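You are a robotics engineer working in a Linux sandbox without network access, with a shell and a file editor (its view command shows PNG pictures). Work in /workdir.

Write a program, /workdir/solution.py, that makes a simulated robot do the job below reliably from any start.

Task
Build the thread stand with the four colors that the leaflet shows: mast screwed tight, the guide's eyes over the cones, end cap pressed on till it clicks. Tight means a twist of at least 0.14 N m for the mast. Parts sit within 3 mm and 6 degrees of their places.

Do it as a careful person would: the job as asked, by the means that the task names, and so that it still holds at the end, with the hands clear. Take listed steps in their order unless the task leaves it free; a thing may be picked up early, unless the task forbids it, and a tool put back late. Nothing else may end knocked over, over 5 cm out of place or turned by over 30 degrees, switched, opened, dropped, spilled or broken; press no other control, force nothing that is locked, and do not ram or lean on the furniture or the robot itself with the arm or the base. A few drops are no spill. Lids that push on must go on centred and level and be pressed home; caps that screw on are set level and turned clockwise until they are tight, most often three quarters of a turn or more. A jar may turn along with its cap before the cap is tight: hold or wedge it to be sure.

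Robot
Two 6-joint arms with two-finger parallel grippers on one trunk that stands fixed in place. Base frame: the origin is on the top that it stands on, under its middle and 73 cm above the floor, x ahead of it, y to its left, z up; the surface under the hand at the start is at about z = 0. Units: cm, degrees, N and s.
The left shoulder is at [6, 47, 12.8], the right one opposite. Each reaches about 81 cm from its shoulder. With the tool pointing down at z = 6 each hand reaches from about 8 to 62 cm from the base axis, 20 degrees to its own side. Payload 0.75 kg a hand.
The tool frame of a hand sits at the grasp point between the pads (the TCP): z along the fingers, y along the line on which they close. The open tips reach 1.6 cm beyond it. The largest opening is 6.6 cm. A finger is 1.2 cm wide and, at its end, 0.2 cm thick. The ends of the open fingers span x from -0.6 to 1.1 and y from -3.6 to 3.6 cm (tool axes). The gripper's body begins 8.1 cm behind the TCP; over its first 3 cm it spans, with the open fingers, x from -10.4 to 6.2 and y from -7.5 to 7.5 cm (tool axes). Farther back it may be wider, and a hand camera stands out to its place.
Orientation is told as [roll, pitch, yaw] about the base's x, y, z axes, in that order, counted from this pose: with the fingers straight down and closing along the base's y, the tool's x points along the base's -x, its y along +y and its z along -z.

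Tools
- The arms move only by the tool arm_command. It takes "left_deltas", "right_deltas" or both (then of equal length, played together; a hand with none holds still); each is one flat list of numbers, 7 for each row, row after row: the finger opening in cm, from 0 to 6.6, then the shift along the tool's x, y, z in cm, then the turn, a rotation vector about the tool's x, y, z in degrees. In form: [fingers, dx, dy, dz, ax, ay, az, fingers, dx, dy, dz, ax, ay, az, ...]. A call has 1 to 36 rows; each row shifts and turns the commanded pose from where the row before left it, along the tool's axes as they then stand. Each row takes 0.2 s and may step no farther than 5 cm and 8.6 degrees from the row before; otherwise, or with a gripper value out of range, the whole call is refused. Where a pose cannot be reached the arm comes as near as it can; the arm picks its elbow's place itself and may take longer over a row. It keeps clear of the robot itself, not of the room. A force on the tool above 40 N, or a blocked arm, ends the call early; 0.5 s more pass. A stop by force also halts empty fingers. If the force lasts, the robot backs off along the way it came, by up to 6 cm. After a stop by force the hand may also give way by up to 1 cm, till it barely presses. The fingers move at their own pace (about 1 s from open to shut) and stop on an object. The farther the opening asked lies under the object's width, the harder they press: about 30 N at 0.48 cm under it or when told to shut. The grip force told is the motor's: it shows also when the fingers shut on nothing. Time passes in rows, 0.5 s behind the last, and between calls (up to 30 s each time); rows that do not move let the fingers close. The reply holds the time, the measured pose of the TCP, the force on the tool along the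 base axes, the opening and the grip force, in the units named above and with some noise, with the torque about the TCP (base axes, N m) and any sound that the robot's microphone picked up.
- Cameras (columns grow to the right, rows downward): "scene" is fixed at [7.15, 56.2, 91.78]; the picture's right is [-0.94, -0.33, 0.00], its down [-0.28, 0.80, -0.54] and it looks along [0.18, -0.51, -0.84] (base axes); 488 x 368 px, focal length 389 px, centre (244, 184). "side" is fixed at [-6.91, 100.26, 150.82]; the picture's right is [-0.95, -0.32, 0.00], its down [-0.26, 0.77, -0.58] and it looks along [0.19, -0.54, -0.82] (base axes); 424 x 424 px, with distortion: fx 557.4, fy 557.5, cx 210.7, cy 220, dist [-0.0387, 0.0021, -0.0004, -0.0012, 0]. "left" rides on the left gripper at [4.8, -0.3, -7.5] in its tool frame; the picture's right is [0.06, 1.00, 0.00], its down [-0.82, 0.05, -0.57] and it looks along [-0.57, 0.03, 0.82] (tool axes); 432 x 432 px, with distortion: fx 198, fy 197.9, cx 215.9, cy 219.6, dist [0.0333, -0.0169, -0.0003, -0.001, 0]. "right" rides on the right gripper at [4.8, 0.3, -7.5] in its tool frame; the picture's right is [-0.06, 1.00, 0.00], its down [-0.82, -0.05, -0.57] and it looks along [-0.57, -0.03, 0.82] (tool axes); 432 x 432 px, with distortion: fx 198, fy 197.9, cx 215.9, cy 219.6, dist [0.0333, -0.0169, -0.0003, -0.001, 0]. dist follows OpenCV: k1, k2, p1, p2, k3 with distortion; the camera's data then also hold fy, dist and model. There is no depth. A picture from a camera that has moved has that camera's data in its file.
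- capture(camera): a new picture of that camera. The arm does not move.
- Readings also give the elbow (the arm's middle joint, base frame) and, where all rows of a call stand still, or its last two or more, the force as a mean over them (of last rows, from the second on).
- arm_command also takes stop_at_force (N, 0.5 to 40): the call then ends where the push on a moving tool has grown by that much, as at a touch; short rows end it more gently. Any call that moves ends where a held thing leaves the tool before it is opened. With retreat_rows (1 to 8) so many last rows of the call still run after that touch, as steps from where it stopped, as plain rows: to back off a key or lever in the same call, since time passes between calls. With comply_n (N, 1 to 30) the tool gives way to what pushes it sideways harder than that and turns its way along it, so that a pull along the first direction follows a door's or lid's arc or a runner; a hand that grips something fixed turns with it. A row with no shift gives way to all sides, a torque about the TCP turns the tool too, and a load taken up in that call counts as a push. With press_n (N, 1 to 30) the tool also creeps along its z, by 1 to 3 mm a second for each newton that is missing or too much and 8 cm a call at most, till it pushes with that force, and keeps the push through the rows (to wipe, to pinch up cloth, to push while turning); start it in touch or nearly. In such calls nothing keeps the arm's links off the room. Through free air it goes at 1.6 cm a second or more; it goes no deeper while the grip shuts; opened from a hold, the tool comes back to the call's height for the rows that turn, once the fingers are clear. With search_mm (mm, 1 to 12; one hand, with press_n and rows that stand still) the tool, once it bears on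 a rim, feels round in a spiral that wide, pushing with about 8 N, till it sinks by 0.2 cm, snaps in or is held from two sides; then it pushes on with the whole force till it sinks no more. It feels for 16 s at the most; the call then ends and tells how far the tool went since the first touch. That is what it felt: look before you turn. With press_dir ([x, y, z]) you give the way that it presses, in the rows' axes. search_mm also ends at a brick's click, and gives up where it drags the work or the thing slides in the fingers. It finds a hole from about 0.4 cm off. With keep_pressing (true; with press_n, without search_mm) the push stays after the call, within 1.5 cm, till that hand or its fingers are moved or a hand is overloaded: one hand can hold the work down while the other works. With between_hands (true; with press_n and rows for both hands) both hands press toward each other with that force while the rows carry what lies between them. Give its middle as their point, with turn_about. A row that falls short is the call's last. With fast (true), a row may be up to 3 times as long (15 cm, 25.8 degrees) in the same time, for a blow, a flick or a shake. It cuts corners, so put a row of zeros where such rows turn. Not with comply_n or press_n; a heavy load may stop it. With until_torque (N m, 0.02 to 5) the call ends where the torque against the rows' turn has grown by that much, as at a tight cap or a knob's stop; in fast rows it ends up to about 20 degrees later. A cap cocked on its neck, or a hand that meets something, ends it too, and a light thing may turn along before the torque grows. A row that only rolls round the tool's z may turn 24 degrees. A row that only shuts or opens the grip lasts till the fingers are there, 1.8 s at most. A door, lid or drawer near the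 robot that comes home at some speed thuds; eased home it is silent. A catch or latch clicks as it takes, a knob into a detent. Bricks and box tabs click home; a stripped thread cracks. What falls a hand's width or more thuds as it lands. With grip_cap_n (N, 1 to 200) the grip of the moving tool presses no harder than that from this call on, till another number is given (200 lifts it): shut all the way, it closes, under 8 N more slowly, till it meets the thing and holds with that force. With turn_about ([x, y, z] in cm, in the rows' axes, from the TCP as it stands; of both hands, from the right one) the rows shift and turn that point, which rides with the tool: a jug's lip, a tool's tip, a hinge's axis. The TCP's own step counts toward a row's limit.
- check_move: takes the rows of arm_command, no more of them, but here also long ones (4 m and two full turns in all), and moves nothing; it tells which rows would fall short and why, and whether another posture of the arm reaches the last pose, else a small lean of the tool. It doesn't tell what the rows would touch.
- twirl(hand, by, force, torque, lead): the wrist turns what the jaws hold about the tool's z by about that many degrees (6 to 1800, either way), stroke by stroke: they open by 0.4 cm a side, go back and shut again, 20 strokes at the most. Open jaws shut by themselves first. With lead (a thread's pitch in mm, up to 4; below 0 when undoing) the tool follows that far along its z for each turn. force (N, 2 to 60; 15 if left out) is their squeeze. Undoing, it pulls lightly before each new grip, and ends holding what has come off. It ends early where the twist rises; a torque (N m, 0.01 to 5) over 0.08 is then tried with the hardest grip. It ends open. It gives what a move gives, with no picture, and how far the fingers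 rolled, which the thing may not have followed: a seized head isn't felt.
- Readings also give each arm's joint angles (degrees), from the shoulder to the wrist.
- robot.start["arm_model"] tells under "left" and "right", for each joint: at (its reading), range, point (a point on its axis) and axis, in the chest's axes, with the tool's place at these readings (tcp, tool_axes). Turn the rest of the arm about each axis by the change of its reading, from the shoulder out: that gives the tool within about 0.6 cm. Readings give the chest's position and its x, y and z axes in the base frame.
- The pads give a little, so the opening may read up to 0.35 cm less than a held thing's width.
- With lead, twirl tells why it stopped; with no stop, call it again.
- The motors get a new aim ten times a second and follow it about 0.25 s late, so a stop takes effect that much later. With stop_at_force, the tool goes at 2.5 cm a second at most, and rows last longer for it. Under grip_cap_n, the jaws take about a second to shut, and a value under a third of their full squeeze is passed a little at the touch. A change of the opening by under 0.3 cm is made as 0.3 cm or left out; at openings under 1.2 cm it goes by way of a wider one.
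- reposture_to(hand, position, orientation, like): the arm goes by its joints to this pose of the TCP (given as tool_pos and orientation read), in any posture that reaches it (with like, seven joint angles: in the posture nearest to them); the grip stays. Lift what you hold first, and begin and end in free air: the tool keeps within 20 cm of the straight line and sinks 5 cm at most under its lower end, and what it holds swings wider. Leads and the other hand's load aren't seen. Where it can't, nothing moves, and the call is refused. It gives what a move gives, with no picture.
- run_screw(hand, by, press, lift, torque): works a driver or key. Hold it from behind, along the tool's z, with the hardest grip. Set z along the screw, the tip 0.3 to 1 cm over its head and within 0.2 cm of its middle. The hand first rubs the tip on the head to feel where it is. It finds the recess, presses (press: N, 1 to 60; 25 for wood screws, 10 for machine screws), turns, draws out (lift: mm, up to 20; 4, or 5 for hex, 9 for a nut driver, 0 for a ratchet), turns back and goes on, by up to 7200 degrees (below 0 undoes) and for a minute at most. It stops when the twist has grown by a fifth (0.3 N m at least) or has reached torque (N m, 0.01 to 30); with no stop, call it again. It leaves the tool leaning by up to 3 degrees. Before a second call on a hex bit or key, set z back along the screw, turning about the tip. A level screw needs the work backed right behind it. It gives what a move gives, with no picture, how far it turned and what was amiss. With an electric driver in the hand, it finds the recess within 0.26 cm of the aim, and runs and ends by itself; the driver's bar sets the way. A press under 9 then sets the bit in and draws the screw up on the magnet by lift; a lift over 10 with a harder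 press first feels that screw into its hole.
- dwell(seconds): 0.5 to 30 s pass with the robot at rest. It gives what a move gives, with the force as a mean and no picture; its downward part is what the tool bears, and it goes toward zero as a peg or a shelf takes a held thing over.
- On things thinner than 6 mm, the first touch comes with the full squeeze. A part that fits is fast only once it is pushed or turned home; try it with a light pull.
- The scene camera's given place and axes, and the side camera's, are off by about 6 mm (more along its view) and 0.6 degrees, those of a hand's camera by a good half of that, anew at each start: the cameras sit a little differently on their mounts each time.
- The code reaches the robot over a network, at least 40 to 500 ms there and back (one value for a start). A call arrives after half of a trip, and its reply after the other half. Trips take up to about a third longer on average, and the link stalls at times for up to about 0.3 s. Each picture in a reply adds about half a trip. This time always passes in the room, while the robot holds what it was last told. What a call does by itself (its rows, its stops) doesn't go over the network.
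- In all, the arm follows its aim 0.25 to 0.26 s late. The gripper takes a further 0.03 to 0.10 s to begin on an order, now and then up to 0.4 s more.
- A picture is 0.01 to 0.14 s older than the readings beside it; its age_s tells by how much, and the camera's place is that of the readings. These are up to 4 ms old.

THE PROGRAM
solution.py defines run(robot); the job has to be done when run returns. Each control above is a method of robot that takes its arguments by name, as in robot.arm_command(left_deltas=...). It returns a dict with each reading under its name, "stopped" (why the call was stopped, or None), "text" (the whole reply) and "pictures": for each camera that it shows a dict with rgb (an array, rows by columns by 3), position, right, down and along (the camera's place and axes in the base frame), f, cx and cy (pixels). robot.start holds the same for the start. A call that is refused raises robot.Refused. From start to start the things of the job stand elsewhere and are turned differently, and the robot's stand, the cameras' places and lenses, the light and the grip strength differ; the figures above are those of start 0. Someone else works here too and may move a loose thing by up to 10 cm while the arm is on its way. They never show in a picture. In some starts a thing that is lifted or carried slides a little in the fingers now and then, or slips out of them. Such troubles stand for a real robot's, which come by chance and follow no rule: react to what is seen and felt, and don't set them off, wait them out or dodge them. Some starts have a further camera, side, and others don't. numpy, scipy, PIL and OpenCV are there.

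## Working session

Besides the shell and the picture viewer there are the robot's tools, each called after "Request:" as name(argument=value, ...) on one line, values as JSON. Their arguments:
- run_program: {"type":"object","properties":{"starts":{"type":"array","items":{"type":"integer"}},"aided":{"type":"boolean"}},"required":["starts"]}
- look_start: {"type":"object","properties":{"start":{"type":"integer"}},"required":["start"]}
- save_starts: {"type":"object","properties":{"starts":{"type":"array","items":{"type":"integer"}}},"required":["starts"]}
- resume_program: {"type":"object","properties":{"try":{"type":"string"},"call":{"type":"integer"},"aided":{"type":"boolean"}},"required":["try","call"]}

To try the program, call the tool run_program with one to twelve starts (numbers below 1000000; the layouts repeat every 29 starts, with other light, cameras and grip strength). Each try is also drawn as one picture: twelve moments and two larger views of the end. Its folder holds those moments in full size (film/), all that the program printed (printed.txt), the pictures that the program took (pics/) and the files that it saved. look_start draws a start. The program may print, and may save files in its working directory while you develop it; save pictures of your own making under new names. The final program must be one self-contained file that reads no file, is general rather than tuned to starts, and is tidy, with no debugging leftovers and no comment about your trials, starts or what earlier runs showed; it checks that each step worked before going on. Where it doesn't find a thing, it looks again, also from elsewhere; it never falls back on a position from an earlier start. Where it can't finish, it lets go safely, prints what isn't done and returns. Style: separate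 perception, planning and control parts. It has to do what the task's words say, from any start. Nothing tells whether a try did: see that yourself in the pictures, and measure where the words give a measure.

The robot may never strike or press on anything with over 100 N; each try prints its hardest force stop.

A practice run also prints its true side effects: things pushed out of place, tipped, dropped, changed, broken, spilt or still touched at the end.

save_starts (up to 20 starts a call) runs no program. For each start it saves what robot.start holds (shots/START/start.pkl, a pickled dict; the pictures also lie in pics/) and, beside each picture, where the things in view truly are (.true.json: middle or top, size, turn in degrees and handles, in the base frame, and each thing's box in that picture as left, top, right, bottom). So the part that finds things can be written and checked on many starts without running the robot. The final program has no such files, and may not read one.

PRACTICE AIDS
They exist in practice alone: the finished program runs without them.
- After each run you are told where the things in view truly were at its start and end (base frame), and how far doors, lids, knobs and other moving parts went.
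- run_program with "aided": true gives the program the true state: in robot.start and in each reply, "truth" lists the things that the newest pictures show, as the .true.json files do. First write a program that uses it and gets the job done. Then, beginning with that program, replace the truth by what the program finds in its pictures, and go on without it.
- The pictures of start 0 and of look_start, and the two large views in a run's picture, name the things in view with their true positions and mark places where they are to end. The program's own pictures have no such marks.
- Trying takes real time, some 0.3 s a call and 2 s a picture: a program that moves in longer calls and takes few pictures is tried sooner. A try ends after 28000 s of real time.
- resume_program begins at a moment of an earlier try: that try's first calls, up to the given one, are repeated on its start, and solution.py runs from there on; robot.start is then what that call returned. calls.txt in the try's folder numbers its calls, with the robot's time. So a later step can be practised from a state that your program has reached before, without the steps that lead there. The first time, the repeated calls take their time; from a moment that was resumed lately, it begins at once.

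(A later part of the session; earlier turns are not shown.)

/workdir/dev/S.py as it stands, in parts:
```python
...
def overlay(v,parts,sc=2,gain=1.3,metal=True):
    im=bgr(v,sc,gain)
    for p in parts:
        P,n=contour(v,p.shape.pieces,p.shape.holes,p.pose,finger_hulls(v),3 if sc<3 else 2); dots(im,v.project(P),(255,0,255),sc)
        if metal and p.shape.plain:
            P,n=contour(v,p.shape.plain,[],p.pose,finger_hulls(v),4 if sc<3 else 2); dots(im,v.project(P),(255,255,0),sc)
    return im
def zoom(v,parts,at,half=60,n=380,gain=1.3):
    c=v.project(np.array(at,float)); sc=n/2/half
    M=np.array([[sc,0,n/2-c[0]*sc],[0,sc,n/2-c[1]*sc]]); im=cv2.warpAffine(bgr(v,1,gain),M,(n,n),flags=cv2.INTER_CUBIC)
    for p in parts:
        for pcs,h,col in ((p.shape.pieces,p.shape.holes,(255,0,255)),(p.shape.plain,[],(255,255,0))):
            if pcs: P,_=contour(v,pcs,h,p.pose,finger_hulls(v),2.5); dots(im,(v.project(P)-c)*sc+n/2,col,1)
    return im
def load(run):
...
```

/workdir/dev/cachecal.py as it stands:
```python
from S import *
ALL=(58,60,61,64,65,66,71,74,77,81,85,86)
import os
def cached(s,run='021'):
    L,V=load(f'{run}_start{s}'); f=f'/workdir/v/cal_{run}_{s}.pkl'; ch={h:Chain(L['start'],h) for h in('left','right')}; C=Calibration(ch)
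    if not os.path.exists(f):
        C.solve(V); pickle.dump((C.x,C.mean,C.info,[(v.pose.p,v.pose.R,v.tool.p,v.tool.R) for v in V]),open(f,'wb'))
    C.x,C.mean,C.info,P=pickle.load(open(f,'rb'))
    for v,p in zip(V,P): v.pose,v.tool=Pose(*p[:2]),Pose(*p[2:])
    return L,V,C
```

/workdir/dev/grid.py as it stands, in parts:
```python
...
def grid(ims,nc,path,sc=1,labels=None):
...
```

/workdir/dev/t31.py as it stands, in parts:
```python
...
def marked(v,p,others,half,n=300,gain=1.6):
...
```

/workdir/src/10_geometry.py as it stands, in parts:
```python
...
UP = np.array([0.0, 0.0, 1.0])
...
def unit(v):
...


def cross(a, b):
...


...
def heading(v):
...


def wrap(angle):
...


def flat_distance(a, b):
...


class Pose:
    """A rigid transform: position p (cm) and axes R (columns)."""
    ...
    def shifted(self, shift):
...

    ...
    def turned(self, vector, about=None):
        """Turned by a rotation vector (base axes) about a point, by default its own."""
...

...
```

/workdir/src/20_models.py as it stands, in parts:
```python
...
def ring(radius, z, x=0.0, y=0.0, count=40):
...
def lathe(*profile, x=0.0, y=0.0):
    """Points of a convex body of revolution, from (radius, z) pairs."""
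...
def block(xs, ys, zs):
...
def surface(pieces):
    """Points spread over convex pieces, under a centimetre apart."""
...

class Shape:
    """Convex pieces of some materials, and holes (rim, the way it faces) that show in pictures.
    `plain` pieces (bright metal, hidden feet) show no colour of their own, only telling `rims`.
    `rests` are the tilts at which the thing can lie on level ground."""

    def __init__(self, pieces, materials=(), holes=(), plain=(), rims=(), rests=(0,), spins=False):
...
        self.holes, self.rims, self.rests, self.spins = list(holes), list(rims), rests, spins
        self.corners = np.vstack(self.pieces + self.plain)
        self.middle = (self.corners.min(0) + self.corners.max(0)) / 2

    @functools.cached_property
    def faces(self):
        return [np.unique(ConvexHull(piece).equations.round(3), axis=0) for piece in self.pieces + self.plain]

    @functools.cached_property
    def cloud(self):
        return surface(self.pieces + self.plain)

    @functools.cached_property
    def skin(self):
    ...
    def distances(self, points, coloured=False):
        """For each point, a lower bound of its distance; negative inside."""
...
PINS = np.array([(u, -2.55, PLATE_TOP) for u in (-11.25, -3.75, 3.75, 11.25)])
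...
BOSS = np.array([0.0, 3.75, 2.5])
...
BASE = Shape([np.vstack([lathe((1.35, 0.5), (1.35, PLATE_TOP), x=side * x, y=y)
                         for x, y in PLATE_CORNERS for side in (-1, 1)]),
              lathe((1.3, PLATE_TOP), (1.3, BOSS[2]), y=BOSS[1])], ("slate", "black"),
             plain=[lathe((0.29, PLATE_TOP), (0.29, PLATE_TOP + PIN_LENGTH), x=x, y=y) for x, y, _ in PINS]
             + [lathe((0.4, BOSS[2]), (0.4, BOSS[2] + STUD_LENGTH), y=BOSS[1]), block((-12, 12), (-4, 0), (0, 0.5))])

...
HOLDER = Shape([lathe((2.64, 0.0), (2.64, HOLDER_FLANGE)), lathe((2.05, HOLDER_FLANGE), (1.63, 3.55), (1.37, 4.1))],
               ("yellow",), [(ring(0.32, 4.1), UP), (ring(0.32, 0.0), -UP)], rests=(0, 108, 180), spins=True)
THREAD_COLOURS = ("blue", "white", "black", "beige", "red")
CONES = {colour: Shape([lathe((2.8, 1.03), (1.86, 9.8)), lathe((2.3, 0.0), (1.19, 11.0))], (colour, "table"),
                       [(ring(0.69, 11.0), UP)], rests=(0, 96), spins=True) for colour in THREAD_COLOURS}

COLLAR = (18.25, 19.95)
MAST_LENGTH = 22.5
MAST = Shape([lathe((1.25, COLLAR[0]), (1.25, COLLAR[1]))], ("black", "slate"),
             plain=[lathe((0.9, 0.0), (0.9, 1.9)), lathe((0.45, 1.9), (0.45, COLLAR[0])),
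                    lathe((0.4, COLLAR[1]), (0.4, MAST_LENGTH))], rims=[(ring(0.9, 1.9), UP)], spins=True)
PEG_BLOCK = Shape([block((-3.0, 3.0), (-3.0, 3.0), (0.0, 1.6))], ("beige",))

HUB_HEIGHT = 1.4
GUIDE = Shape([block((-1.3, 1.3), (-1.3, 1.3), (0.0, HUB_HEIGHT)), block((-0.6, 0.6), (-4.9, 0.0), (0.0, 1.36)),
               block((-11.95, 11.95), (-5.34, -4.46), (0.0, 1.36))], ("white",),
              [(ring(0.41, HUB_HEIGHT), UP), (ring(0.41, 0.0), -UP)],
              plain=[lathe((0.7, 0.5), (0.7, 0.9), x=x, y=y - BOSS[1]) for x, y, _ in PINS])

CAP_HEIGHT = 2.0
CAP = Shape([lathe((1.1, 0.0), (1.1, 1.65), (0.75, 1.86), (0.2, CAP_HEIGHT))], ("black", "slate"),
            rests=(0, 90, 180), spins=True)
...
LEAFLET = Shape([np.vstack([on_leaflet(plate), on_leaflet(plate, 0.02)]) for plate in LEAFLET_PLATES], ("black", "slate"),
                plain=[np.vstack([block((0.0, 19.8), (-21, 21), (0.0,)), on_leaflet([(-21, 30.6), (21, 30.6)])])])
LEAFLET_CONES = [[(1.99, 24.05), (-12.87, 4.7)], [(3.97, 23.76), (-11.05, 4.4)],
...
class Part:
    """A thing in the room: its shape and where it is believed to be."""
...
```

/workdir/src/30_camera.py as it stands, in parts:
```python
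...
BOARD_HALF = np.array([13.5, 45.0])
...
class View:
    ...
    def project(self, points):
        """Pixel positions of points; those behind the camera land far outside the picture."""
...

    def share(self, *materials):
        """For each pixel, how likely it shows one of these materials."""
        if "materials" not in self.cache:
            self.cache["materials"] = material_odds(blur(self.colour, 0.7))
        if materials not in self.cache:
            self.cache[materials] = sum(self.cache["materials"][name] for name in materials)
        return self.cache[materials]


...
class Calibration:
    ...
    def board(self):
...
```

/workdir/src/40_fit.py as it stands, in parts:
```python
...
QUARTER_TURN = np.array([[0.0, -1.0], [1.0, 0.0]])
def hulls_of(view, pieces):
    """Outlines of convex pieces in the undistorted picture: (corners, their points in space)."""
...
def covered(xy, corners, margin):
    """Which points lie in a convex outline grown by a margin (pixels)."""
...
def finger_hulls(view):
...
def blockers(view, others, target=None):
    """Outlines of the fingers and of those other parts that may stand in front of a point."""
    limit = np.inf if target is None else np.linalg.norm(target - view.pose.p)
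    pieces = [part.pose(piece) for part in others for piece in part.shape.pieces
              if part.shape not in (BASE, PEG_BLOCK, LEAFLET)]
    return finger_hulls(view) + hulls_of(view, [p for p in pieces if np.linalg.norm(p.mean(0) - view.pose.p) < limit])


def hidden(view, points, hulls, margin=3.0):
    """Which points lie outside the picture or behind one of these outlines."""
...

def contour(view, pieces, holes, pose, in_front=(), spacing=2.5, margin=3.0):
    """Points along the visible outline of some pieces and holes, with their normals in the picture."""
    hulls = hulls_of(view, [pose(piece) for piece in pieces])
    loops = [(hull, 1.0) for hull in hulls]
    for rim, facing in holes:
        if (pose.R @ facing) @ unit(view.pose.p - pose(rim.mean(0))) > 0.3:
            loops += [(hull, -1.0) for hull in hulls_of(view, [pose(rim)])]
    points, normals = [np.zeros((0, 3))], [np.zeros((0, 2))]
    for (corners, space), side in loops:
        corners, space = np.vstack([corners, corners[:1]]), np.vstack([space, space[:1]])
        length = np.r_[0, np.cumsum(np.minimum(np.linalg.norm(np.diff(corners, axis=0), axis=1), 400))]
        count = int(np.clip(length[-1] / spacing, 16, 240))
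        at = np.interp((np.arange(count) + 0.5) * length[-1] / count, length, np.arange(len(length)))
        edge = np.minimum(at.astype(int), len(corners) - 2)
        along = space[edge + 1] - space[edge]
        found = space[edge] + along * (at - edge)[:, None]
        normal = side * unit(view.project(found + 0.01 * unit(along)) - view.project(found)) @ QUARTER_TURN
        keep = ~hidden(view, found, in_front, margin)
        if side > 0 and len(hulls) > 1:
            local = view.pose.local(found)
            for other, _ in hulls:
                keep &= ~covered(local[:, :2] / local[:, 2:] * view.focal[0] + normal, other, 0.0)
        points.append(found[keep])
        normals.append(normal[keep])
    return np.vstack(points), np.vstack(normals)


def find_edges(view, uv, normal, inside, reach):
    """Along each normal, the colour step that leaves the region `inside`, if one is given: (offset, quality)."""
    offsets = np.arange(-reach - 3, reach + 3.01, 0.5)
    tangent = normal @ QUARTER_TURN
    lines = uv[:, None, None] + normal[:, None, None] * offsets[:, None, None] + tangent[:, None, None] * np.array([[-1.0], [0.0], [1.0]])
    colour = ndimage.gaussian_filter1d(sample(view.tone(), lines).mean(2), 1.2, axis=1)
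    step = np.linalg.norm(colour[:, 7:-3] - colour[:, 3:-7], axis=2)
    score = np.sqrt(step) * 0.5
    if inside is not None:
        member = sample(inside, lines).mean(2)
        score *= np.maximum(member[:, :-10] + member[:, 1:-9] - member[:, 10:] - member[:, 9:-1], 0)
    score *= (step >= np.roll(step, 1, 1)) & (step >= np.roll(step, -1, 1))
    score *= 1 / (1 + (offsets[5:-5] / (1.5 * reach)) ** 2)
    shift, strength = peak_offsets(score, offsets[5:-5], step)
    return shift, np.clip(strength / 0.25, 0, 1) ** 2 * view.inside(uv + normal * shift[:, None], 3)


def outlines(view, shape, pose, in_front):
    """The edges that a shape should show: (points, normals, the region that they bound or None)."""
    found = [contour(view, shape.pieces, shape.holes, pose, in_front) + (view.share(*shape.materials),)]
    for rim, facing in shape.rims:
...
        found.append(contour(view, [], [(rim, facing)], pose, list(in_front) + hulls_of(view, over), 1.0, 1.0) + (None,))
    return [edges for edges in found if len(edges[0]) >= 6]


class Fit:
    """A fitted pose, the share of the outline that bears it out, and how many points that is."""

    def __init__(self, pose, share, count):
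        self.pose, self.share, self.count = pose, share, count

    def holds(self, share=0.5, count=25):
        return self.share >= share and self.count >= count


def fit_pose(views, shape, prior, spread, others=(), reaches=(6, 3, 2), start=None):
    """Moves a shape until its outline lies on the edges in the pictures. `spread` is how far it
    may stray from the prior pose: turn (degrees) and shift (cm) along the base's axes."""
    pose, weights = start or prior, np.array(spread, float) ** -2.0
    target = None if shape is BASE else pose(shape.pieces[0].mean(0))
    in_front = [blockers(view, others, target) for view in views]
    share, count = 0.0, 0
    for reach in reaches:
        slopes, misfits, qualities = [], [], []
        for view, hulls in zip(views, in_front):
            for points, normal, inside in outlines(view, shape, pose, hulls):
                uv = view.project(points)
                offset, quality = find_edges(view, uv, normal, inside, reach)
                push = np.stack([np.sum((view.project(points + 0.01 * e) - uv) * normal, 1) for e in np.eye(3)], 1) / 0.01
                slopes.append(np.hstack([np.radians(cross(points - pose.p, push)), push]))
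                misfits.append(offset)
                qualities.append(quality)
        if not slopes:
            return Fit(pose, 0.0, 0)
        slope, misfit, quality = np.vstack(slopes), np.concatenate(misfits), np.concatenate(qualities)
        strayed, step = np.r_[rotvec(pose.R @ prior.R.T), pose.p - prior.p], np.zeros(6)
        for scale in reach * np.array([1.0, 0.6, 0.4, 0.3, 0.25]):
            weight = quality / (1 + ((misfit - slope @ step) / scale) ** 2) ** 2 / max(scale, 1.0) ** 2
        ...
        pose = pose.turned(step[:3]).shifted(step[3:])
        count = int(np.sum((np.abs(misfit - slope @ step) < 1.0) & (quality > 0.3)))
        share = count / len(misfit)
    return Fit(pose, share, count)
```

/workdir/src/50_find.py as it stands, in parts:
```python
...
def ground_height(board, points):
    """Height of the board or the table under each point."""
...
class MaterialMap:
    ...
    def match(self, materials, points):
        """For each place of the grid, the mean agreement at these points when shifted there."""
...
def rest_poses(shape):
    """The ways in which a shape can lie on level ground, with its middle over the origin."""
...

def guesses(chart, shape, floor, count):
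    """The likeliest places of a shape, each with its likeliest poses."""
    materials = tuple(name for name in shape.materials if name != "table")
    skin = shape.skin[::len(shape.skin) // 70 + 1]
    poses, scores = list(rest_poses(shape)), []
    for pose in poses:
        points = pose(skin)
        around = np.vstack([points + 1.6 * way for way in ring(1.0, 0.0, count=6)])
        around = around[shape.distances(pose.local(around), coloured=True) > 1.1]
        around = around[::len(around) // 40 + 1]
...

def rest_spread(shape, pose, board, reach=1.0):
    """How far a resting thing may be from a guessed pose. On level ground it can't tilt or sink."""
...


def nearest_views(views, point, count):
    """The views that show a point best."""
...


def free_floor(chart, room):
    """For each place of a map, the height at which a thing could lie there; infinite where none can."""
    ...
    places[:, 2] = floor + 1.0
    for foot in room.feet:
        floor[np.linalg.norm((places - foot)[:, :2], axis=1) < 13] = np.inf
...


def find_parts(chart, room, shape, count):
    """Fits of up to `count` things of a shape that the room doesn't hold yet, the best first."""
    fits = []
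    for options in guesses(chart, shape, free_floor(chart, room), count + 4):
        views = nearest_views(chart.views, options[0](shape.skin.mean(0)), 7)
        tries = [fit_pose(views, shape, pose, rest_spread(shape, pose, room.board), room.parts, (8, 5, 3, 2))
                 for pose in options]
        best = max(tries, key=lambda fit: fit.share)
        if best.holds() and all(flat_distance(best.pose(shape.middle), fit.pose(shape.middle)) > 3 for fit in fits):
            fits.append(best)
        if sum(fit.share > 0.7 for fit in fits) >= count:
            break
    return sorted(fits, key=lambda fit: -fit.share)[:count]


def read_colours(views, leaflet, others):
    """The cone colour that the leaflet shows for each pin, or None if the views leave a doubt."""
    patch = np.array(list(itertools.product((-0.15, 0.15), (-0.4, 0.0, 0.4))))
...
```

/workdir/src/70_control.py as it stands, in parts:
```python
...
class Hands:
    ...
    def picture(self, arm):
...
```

View /workdir/v/m.png

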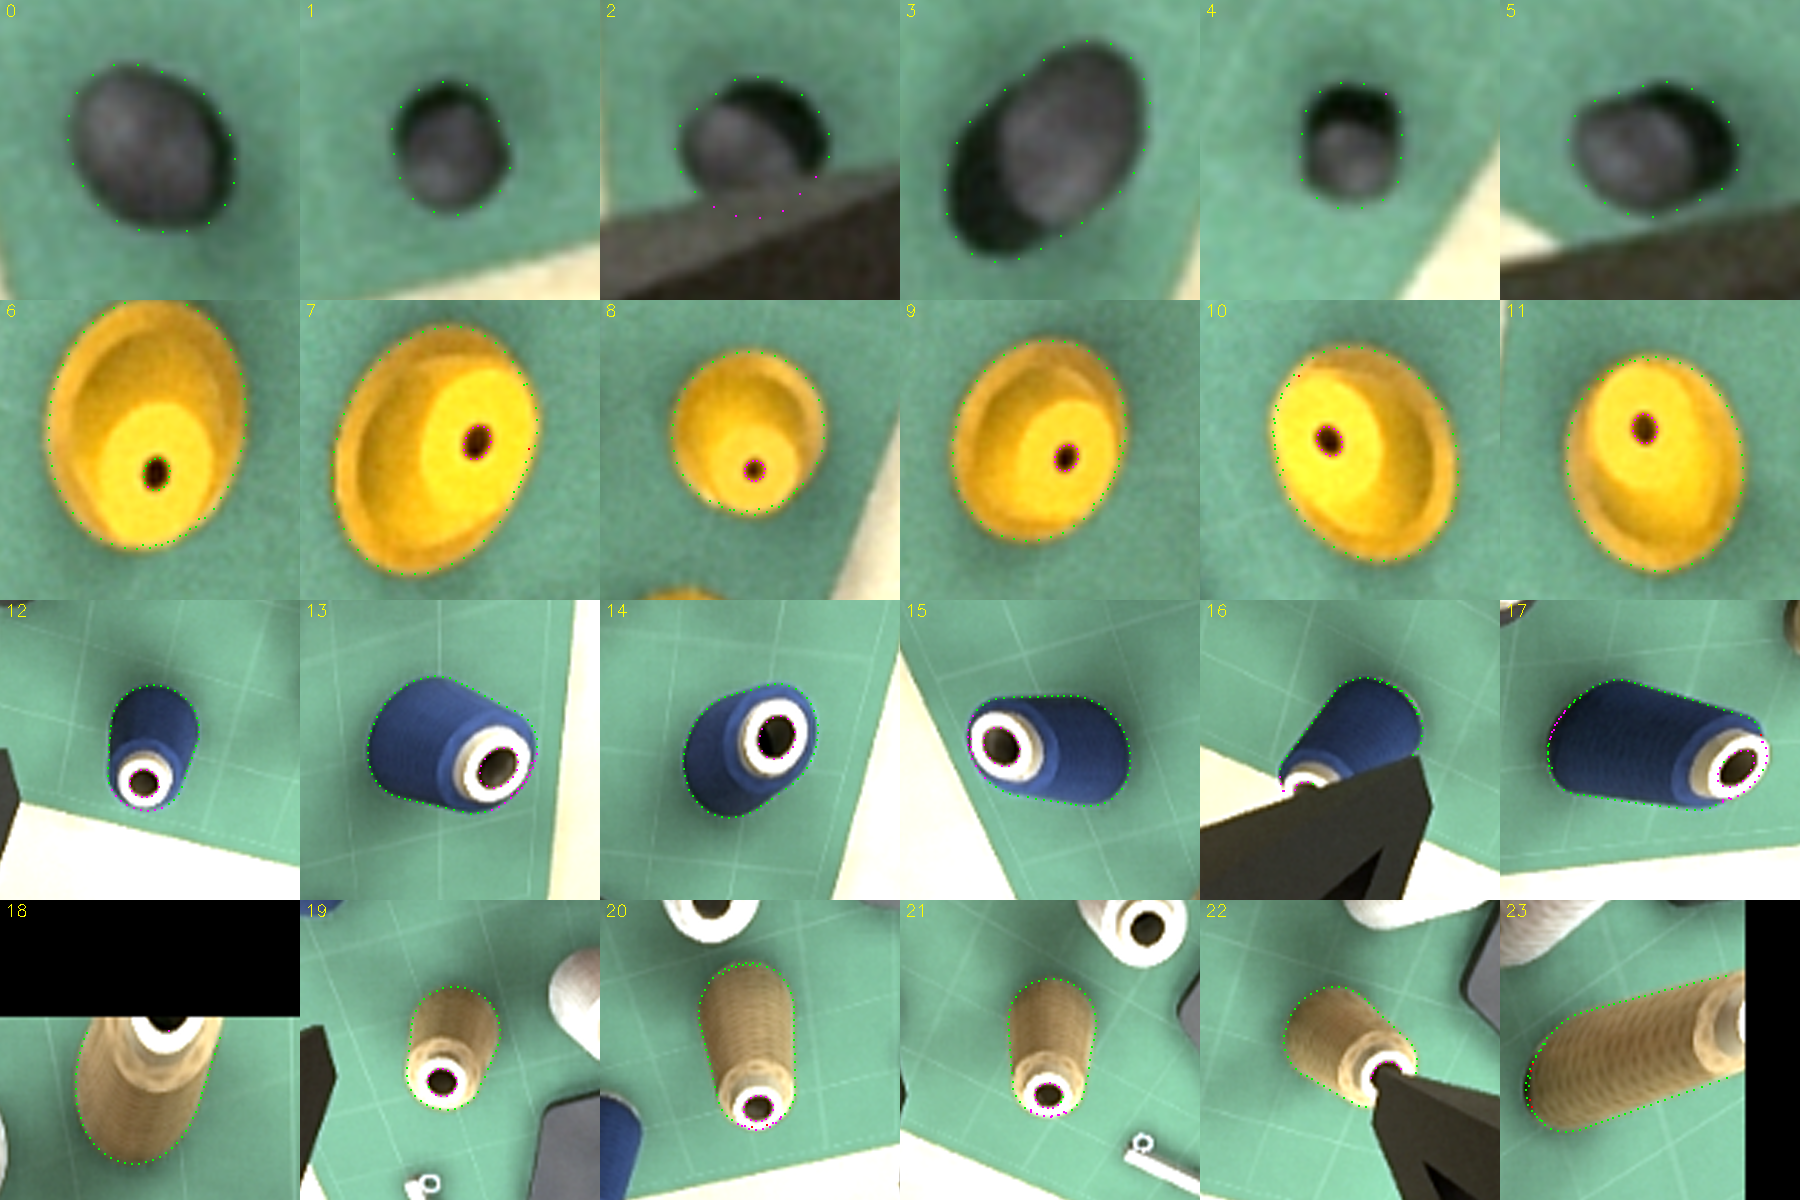

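```bash
cd /workdir; python3 - <<'E'
p='src/20_models.py'; s=open(p).read()
a=s.index('CONES = {'); b=s.index('COLLAR = ')
s=s[:a]+'''CONES = {colour: Shape([lathe((2.8, 1.03), (1.86, 9.8))], (colour,), [(ring(0.69, 11.0), UP)],
                       plain=[lathe((2.3, 0.0), (2.2, 1.03)), lathe((1.31, 9.8), (1.19, 11.0))],
                       rests=(0, 96), spins=True) for colour in THREAD_COLOURS}

'''+s[b:]
open(p,'w').write(s)
p='src/30_camera.py'; s=open(p).read()
s=s.replace('''    def share(self, *materials):''','''    def light(self):
        """For each pixel, how likely it shows a lit face and not a hole."""
        if "light" not in self.cache:
            self.cache["light"] = np.clip((self.colour[..., 0] - 60) / 70, 0, 1)
        return self.cache["light"]

    def share(self, *materials):''')
open(p,'w').write(s)
p='src/40_fit.py'; s=open(p).read()
a=s.index('def contour('); b=s.index('def find_edges')
s=s[:a]+'''def contour(view, pieces, in_front, masks=(), spacing=2.5, margin=3.0):
    """Points along the joint outline of convex pieces, with their outward normals in the picture.
    What lies behind the outlines `in_front`, or within those of the `masks`, is left out."""
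    hulls = hulls_of(view, pieces)
    points, normals = [np.zeros((0, 3))], [np.zeros((0, 2))]
    for hull in hulls:
        corners, space = (np.vstack([loop, loop[:1]]) for loop in hull)
        length = np.r_[0, np.cumsum(np.minimum(np.linalg.norm(np.diff(corners, axis=0), axis=1), 400))]
        count = int(np.clip(length[-1] / spacing, 16, 240))
        at = np.interp((np.arange(count) + 0.5) * length[-1] / count, length, np.arange(len(length)))
        edge = np.minimum(at.astype(int), len(corners) - 2)
        along = space[edge + 1] - space[edge]
        found = space[edge] + along * (at - edge)[:, None]
        normal = unit(view.project(found + 0.01 * unit(along)) - view.project(found)) @ QUARTER_TURN
        keep = ~hidden(view, found, in_front, margin) & (length[-1] > 20)
        local = view.pose.local(found)
        xy = local[:, :2] / local[:, 2:] * view.focal[0]
        for other, _ in hulls:
            keep &= ~covered(xy + normal, other, 0.0)
        for other, _ in masks:
            keep &= ~covered(xy, other, 1.0)
        points.append(found[keep])
        normals.append(normal[keep])
    return np.vstack(points), np.vstack(normals)


'''+s[b:]
a=s.index('def outlines('); b=s.index('def fit_pose')
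s=s[:a]+'''def outlines(view, shape, pose, in_front):
    """The edges that a shape should show: (points, normals, the region that they bound or None)."""
    def faces_camera(rim, facing):
        return (pose.R @ facing) @ unit(view.pose.p - pose(rim.mean(0))) > 0.3

    masks = [] if shape is LEAFLET else hulls_of(view, [pose(piece) for piece in shape.plain])
    found = [contour(view, [pose(piece) for piece in shape.pieces], in_front, masks) + (view.share(*shape.materials),)]
    for rim, facing in shape.holes:
        if faces_camera(rim, facing):
            points, normals = contour(view, [pose(rim)], in_front)
            found.append((points, -normals, view.light()))
    for rim, facing in shape.rims:
        if faces_camera(rim, facing):
            over = [pose(piece) for piece in shape.pieces + shape.plain if (piece @ facing).min() > rim[0] @ facing - 0.01]
            found.append(contour(view, [pose(rim)], in_front + hulls_of(view, over), (), 1.0, 1.0) + (None,))
    return [edges for edges in found if len(edges[0]) >= 6]


class Fit:
    """A fitted pose with the share of the outline that bears it out, how many points that is,
    and a grade that also counts how closely they do."""

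    def __init__(self, pose, share=0.0, count=0, grade=0.0):
        self.pose, self.share, self.count, self.grade = pose, share, count, grade

    def holds(self, share=0.55, count=25):
        return self.share >= share and self.count >= count


def best_fit(fits):
    return max(fits, key=lambda fit: fit.grade)


'''+s[b:]
s=s.replace("    share, count = 0.0, 0\n","").replace("return Fit(pose, 0.0, 0)","return Fit(pose)")
a=s.index("        count = int(np.sum((np.abs(misfit - slope")
s=s[:a]+'''    left = np.where(quality > 0.3, np.abs(misfit - slope @ step), np.inf)
    return Fit(pose, np.mean(left < 1.0), int(np.sum(left < 1.0)), np.mean(1 / (1 + (left / 0.7) ** 2)))
'''
open(p,'w').write(s)

p='src/50_find.py'; s=open(p).read()
s=s.replace('''    materials = tuple(name for name in shape.materials if name != "table")
    skin''','''    materials = shape.materials
    skin''')
s=s.replace('''        around = np.vstack([points + 1.6 * way for way in ring(1.0, 0.0, count=6)])
''','''        around = np.vstack([points + 1.6 * way for way in np.vstack([ring(1.0, 0.0, count=6), UP])])
''')
a=s.index('def rest_spread'); b=s.index('def nearest_views')
s=s[:a]+'''def lies_level(shape, pose, board):
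    """Whether a thing rests wholly on the board or wholly on the table, in one of its usual ways."""
    corners = pose(shape.corners)
    foot = corners[corners[:, 2] < corners[:, 2].min() + 0.7]
    ground = ground_height(board, np.vstack([foot + way for way in ring(0.4, 0.0, count=4)]))
    return (np.ptp(ground) == 0 and abs(corners[:, 2].min() - ground[0]) < 0.2
            and min(abs(pose.tilt - rest) for rest in shape.rests) < 3)


def rest_spread(shape, pose, board):
    """How far a resting thing may be from a guessed pose. On level ground it can't tilt or sink."""
    if not lies_level(shape, pose, board):
        tilt = 3 if shape is BASE else 12
        return tilt, tilt, 10, 1.0, 1.0, 0.5
    if 45 < pose.tilt < 135:
        return 0.3, 0.3, 15, 1.0, 1.0, 0.05
    return 0.05, 0.05, 0.05 if shape.spins else 5, 1.0, 1.0, 0.03


def fit_resting(views, shape, guessed, room):
    """The best fit of a loose thing from some guessed poses. On the board's rim it may be tipped outward."""
    fits = []
    for pose in guessed:
        at = room.board.local(pose(shape.middle))[:2]
        outward = room.board.R[:, :2] @ (np.sign(at) * (np.abs(at) > BOARD_HALF - 2.5))
        tipped = shape.spins and outward.any() and not lies_level(shape, pose, room.board)
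        for angle in (0, 15, 30) if tipped else (0,):
            start = pose.turned(cross(UP, unit(outward)) * angle, pose(shape.middle))
            fits.append(fit_pose(views, shape, start, rest_spread(shape, start, room.board), room.parts, (8, 5, 3, 2)))
            fits[-1].grade += 0.02 * (pose.tilt < 45)
    return best_fit(fits)


'''+s[b:]
s=s.replace('''        tries = [fit_pose(views, shape, pose, rest_spread(shape, pose, room.board), room.parts, (8, 5, 3, 2))
                 for pose in options]
        best = max(tries, key=lambda fit: fit.share)
''','''        best = fit_resting(views, shape, options, room)
''').replace("fit.share > 0.7 for","fit.share > 0.8 for").replace("key=lambda fit: -fit.share)[:count]","key=lambda fit: -fit.grade)[:count]")
s=s.replace('''def free_floor(chart, room):''','''def free_floor(chart, room, shape):''').replace("free_floor(chart, room), count","free_floor(chart, room, shape), count")
s=s.replace('''    for foot in room.feet:''','''    if shape is LEAFLET:
        floor[room.board.local(places)[:, 0] < BOARD_HALF[0]] = np.inf
    for foot in room.feet:''')
open(p,'w').write(s)
p='dev/S.py'; s=open(p).read()
s=s.replace("contour(v,p.shape.pieces,p.shape.holes,p.pose,finger_hulls(v),3 if sc<3 else 2)","contour(v,[p.pose(x) for x in p.shape.pieces],finger_hulls(v),(),3)").replace("contour(v,p.shape.plain,[],p.pose,finger_hulls(v),4 if sc<3 else 2)","contour(v,[p.pose(x) for x in p.shape.plain],finger_hulls(v),(),4)").replace("contour(v,pcs,h,p.pose,finger_hulls(v),2.5)","contour(v,[p.pose(x) for x in pcs],finger_hulls(v))")
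open(p,'w').write(s)
E
(python3 dev/t29.py 58 60 61 64 65 66 & python3 dev/t29.py 71 74 77 81 85 86; wait) | sed 's/holde/H/g'
```

```text
58 9s leafl 0.94|base 0.93 t5.2/6|peg b 0.79|mast 0.89 t0.0|red c 0.96|beige 0.95|blue  0.91|black 0.93|white 0.92|MISSING cone Hr|H 1.00|H 1.00|H 0.94|guide 0.64 t12.5/0|end c 0.97 ['blue', 'white', 'black', 'beige']
60 10s leafl 0.95|base 0.95 t3.3/3|peg b 0.63|mast 0.98 t0.2|red c 0.99|beige 0.96|blue  0.98|black 0.88|white 0.93|H 1.00|H 1.00|H 1.00|H 0.97|guide 0.73|end c 0.99 ['blue', 'white', 'black', 'beige']
61 9s leafl 0.96|base 0.97|peg b 0.81|mast 0.96 t0.3|red c 0.96|beige 0.98|blue  0.91|black 0.77 t96.0/96|white 0.99|H 1.00|H 0.99|H 0.97|H 0.99|guide 0.75|end c 0.97 ['blue', 'white', 'black', 'beige']
64 8s leafl 0.95 t0.7/0|base 0.99 t3.3/4|peg b 0.82|mast 0.91 t0.3|red c 0.98|beige 0.98|blue  0.95|black 0.85 t96.1/96|white 0.92|H 0.98|H 1.00|H 0.97|H 0.98|guide 0.67|end c 0.99 ['blue', 'white', 'black', 'beige']
65 9s leafl 0.99|base 0.99 t1.6/2|peg b 0.80|mast 0.90 t0.3|red c 0.97|beige 0.95|blue  0.88|black 0.93|white 0.91|MISSING cone Hr|H 1.00|H 0.99|H 0.96|guide 0.72|end c 1.00 ['blue', 'white', 'black', 'beige']
66 9s leafl 0.97|base 0.96|peg b 0.78|mast 0.94 t0.2|red c 0.98|beige 0.95|blue  0.94|black 0.88|white 0.86|H 1.00|H 0.99|H 0.99|H 0.98 t15.9/15|guide 0.57|end c 0.95 ['blue', 'white', 'black', 'beige']
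71 9s leafl 0.98|base 0.98 t0.5/0|peg b 0.80|mast 0.91 t0.2|red c 0.96|beige 0.96|blue  0.82 t96.1/96|black 0.88|white 0.98|MISSING cone Hr|H 1.00|H 1.00|H 0.98|guide 0.77|end c 0.83 t90.0/0 ['blue', 'white', 'black', 'beige']
74 9s leafl 0.94|base 0.97|peg b 0.74|mast 0.85 t0.2|red c 0.96|beige 0.96|blue  0.88|black 0.88|white 0.99|H 0.99|H 1.00|H 0.97|H 0.96|guide 0.81|end c 0.82 t94.7/86 ['blue', 'white', 'black', 'beige']
77 10s leafl 0.98|base 0.94|peg b 0.81|mast 0.93 t0.1|red c 0.95|beige 0.98|blue  0.94|black 0.94|white 0.98|MISSING cone Hr|H 0.99|H 0.97|guide 0.70|end c 0.98 t27.2/30 ['blue', 'white', 'black', 'beige']
81 9s leafl 0.97|base 0.89|peg b 0.69|mast 0.98 t0.1|red c 0.98|beige 0.95|blue  0.89|black 0.92|white 0.99|MISSING cone Hr|H 1.00|H 1.00|H 0.99 t0.7/0|guide 0.75|end c 0.98 t3.0/0 ['blue', 'white', 'black', 'beige']
85 10s leafl 0.97|base 0.97|peg b 0.74|mast 0.92 t0.1|red c 0.96|beige 0.96|blue  0.87|black 0.92|white 0.91|MISSING cone Hr|H 0.98|H 1.00|H 0.98|guide 0.78|end c 1.00 t1.6/0 ['blue', 'white', 'black', 'beige']
86 9s leafl 0.97|base 0.99|peg b 0.65|mast 0.91 t0.1|red c 0.98|beige 0.97|blue  0.96|black 0.91|white 0.75|H 1.00|H 0.99|H 0.96|H 0.96|guide 0.74|end c 0.60 t90.0/0 ['blue', 'white', 'black', 'beige']
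```

```bash
cd /workdir; cat > dev/t32.py <<'E'
from t31 import *
ims=[]
for a in sys.argv[1:]:
    s,name,k=a.split(':'); s=int(s); L,V,C=cached(s); sh=lambda n:CONES.get(n.split()[0]) or {'leaflet':LEAFLET,'cone stand base':BASE,'peg block':PEG_BLOCK,'mast':MAST,'cone holder':HOLDER,'thread guide':GUIDE,'end cap':CAP}[n]
    P=[Part(n,sh(n),Pose(p,R)) for n,p,R in pickle.load(open(f'/workdir/v/parts_{s}.pkl','rb'))]
    p=[p for p in P if name in p.name][0]; o=[q for q in P if q is not p]; vs=nearest_views(V,p.middle,7); print(a,p.pose.p,p.pose.yaw)
    ims+=[marked(v,p,o,{'cap':20,'hol':30,'guide':75}.get(name,52),450,1.2) for v in vs[:int(k)]]
grid(ims,4,'/workdir/v/m.png')
E
python3 dev/t32.py 58:guide:4 66:guide:4 86:cap:4
```

```text
58:guide:4 [45.76  1.97  1.91] -90.26751428883941
66:guide:4 [46.12  6.98  0.89] -90.11022813559059
86:cap:4 [23.22 49.41  1.09] -40.770041704022816
```

View /workdir/v/m.png

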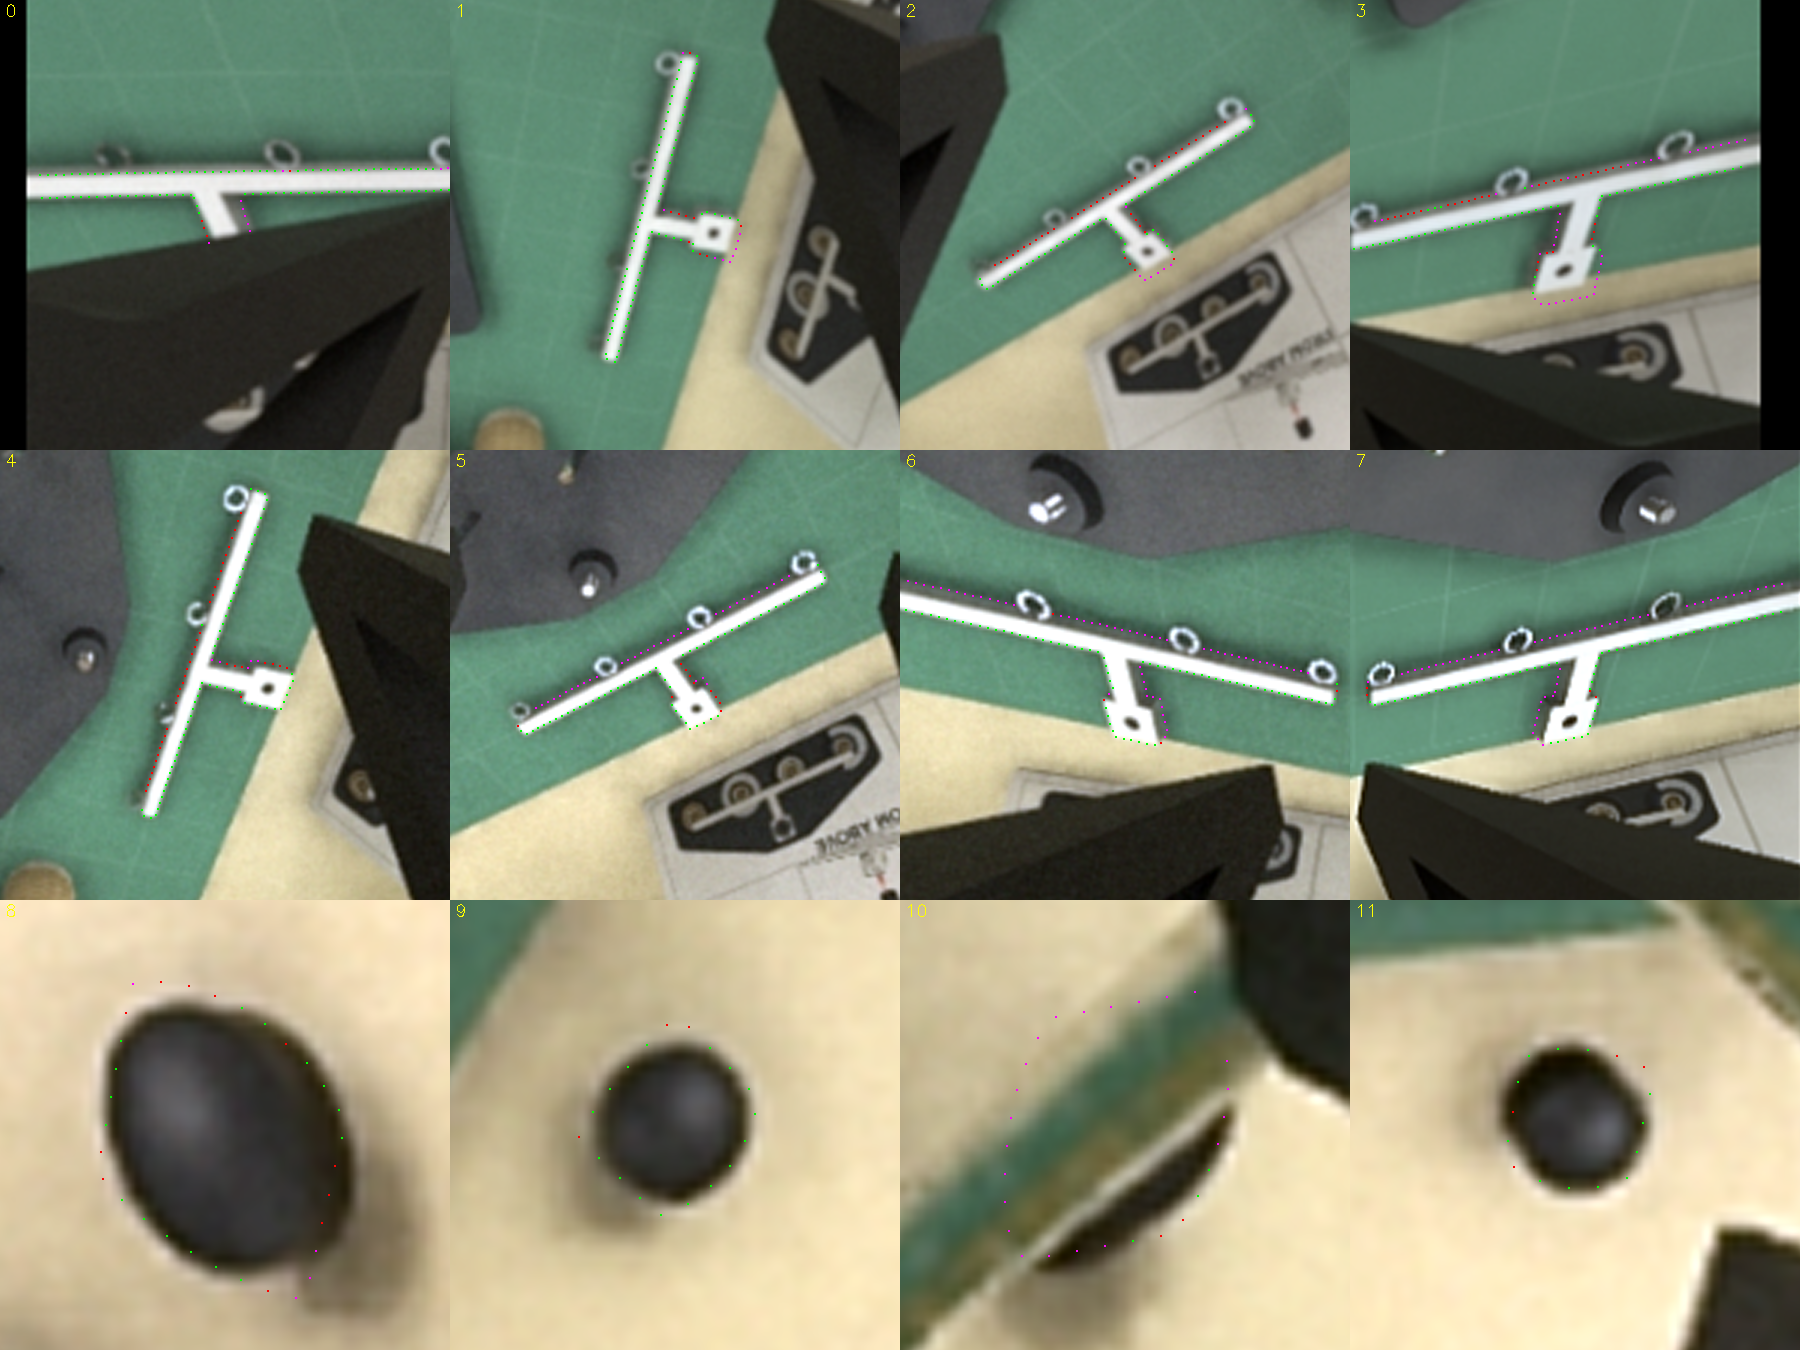

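```bash
cd /workdir; python3 - <<'E'
p='src/20_models.py'; s=open(p).read()
a=s.index('class Shape:'); b=s.index('    @functools.cached_property\n    def skin')
s=s[:a]+'''def top_face(piece):
    """The top of a flat-topped piece, as a thin piece of its own."""
    top = piece[piece[:, 2] == piece[:, 2].max()]
    return np.vstack([top, top - UP * 0.01])


class Shape:
    """Convex pieces whose outline shows in some materials, and holes (rim, the way it faces).
    `plain` pieces have no colour of their own, at most telling `rims`; `bulk` only takes up room.
    `rests` are the tilts at which the thing can lie on level ground."""

    def __init__(self, pieces, materials=(), holes=(), plain=(), rims=(), bulk=(), rests=(0,), spins=False):
        self.pieces, self.materials, self.plain = list(pieces), tuple(materials), list(plain)
        self.holes, self.rims, self.rests, self.spins = list(holes), list(rims), rests, spins
        self.solids = self.pieces + self.plain + list(bulk)
        self.corners = np.vstack(self.solids)
        self.middle = (self.corners.min(0) + self.corners.max(0)) / 2

    @functools.cached_property
    def faces(self):
        return [np.unique(ConvexHull(piece).equations.round(3), axis=0) for piece in self.solids]

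    @functools.cached_property
    def cloud(self):
        return surface(self.solids)

'''+s[b:]
s=s.replace("y=BOSS[1]), block((-12, 12), (-4, 0), (0, 0.5))])","y=BOSS[1])],\n             bulk=[block((-12, 12), (-4, 0), (0, 0.5))])")
s=s.replace("plain=[np.vstack([block((0.0, 19.8)","bulk=[np.vstack([block((0.0, 19.8)")
s=s.replace('''PEG_BLOCK = Shape([block((-3.0, 3.0), (-3.0, 3.0), (0.0, 1.6))], ("beige",))''','''PEG_BLOCK_TOP = 1.6
PEG_BLOCK_BODY = block((-3.0, 3.0), (-3.0, 3.0), (0.0, PEG_BLOCK_TOP))
PEG_BLOCK = Shape([top_face(PEG_BLOCK_BODY)], ("beige",), bulk=[PEG_BLOCK_BODY])''')
a=s.index('GUIDE = Shape'); b=s.index('CAP_HEIGHT = ')
s=s[:a]+'''GUIDE_BODY = [block((-1.3, 1.3), (-1.3, 1.3), (0.0, HUB_HEIGHT)), block((-0.6, 0.6), (-4.9, 0.0), (0.0, HUB_HEIGHT)),
              block((-11.95, 11.95), (-5.34, -4.46), (0.0, HUB_HEIGHT))]
GUIDE = Shape([top_face(piece) for piece in GUIDE_BODY], ("white",), [(ring(0.41, HUB_HEIGHT), UP)],
              plain=[lathe((0.7, 0.5), (0.7, 0.9), x=x, y=y - BOSS[1]) for x, y, _ in PINS], bulk=GUIDE_BODY)

'''+s[b:]
open(p,'w').write(s)
p='src/40_fit.py'; s=open(p).read()
s=s.replace("masks = [] if shape is LEAFLET else hulls_of(","masks = hulls_of(")
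s=s.replace("for part in others for piece in part.shape.pieces\n","for part in others for piece in part.shape.solids\n")
open(p,'w').write(s)
p='src/50_find.py'; s=open(p).read()
a=s.index('def guesses('); b=s.index('def lies_level')
s=s[:a]+'''def guesses(chart, shape, floor):
    """The places of a shape, the likeliest first, each with its likeliest pose for each way to rest."""
    skin = shape.skin[::len(shape.skin) // 70 + 1]
    poses, scores = list(rest_poses(shape)), []
    for pose in poses:
        points = pose(skin)
        around = np.vstack([points + 1.6 * way for way in np.vstack([ring(1.0, 0.0, count=6), UP])])
        around = around[shape.distances(pose.local(around), coloured=True) > 1.1]
        around = around[::len(around) // 40 + 1]
        score = np.zeros(floor.shape)
        for z in np.unique(floor[np.isfinite(floor)]):
            agreement = chart.match(shape.materials, points + UP * z) - 0.6 * chart.match(shape.materials, around + UP * z)
            score[floor == z] = agreement[floor == z]
        scores.append(score)
    scores = np.array(scores)
    kinds = np.array([(round(pose.tilt), heading(pose.R[:, 1])) for pose in poses])
    while scores.max() > 0.1:
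        place = np.unravel_index(scores.argmax(), scores.shape)[1:]
        near = np.linalg.norm(chart.grid - chart.grid[place], axis=-1) < 3.5
        local, options = scores[:, near], []
        while local.max() > 0.55 * scores.max():
            k, i = np.unravel_index(local.argmax(), local.shape)
            options.append(poses[k].shifted(np.r_[chart.grid[near][i], floor[near][i]]))
            local[(kinds[:, 0] == kinds[k, 0]) & (np.abs(wrap(kinds[:, 1] - kinds[k, 1])) < 70)] = -1
        scores[:, near] = -1
        yield options


'''+s[b:]
a=s.index('def find_parts('); b=s.index('def read_colours')
s=s[:a]+'''def find_parts(chart, room, shape, count):
    """Fits of up to `count` things of a shape that the room doesn't hold yet, the best first."""
    def is_new(pose):
        return all(flat_distance(pose(shape.middle), fit.pose(shape.middle)) > 3.5 for fit in fits)

    fits = []
    places = (options for options in guesses(chart, shape, free_floor(chart, room, shape)) if is_new(options[0]))
    for options in itertools.islice(places, count + 8):
        fit = fit_resting(nearest_views(chart.views, options[0](shape.skin.mean(0)), 7), shape, options, room)
        if fit.holds(0.62) and is_new(fit.pose):
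            fits.append(fit)
        if sum(fit.share > 0.8 for fit in fits) >= count:
            break
    return sorted(fits, key=lambda fit: -fit.grade)[:count]


'''+s[b:]
open(p,'w').write(s)
E
(python3 dev/t29.py 58 60 61 64 65 66 & python3 dev/t29.py 71 74 77 81 85 86; wait) | sed "s/holde/H/g; s/\['blue', 'white', 'black', 'beige'\]/OK/"
```

```text
58 8s leafl 0.94|base 0.93 t5.2/6|peg b 0.87|mast 0.88 t0.0|red c 0.96|beige 0.95|blue  0.91|black 0.94|white 0.92|H 1.00|H 1.00|H 1.00|H 0.94|guide 0.97|end c 0.97 OK
60 8s leafl 0.95|base 0.95 t3.3/3|peg b 0.86|mast 0.98 t0.2|red c 0.99|beige 0.96|blue  0.98|black 0.88|white 0.93|H 1.00|H 1.00|H 1.00|H 0.97|guide 0.98|end c 0.99 OK
61 9s leafl 0.96|base 0.97|peg b 0.83|mast 0.96 t0.3|red c 0.96|beige 0.98|blue  0.91|black 0.77 t96.0/96|white 0.99|H 1.00|H 0.99|H 0.97|H 0.99|guide 0.95|end c 0.97 OK
64 8s leafl 0.95 t0.7/0|base 0.99 t3.3/4|peg b 0.84|mast 0.91 t0.3|red c 0.98|beige 0.98|blue  0.95|black 0.85 t96.1/96|white 0.92|H 0.98|H 1.00|H 0.97|H 0.98|guide 0.97|end c 0.99 OK
65 9s leafl 0.99|base 0.99 t1.6/2|peg b 0.85|mast 0.91 t0.3|red c 0.97|beige 0.95|blue  0.88|black 0.93|white 0.91|H 1.00|H 0.99|H 0.98 t15.5/15|H 0.96|guide 0.97|end c 1.00 OK
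66 8s leafl 0.97|base 0.96|peg b 0.84|mast 0.94 t0.2|red c 0.98|beige 0.95|blue  0.94|black 0.88|white 0.86|H 1.00|H 0.99|H 0.99|H 0.97 t15.4/15|guide 0.97|end c 0.95 OK
71 9s leafl 0.98|base 0.98 t0.5/0|peg b 0.87|mast 0.91 t0.2|red c 0.96|beige 0.96|blue  0.82 t96.1/96|black 0.88|white 0.98|H 1.00|H 1.00|H 0.98|H 0.98|guide 0.94 t0.8/0|end c 1.00 OK
74 9s leafl 0.94|base 0.97|peg b 0.92|mast 0.85 t0.2|red c 0.96|beige 0.96|blue  0.88|black 0.88|white 0.99|H 0.99|H 1.00|H 0.97|H 0.96|guide 0.86|end c 0.92 t89.8/86 OK
77 9s leafl 0.98|base 0.94|peg b 0.84|mast 0.93 t0.1|red c 0.95|beige 0.98|blue  0.94|black 0.94|white 0.98|H 0.99|H 1.00|H 1.00|H 0.97|guide 0.97|end c 0.98 t27.2/30 OK
81 8s leafl 0.97|base 0.89|peg b 0.80|mast 0.97 t0.1|red c 0.98|beige 0.95|blue  0.89|black 0.92|white 0.99|H 1.00|H 1.00|H 0.99 t0.7/0|H 0.92|guide 0.89 t0.8/0|end c 0.98 t3.0/0 OK
85 9s leafl 0.97|base 0.97|peg b 0.91|mast 0.92 t0.1|red c 0.96|beige 0.96|blue  0.87|black 0.92|white 0.91|H 0.98|H 1.00|H 0.99|H 0.98|guide 0.94|end c 1.00 t1.6/0 OK
86 9s leafl 0.97|base 0.99|peg b 0.88|mast 0.91 t0.1|red c 0.98|beige 0.97|blue  0.96|black 0.91|white 0.75|H 1.00|H 0.99|H 0.96|H 0.96|guide 0.98|end c 0.90 OK
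```

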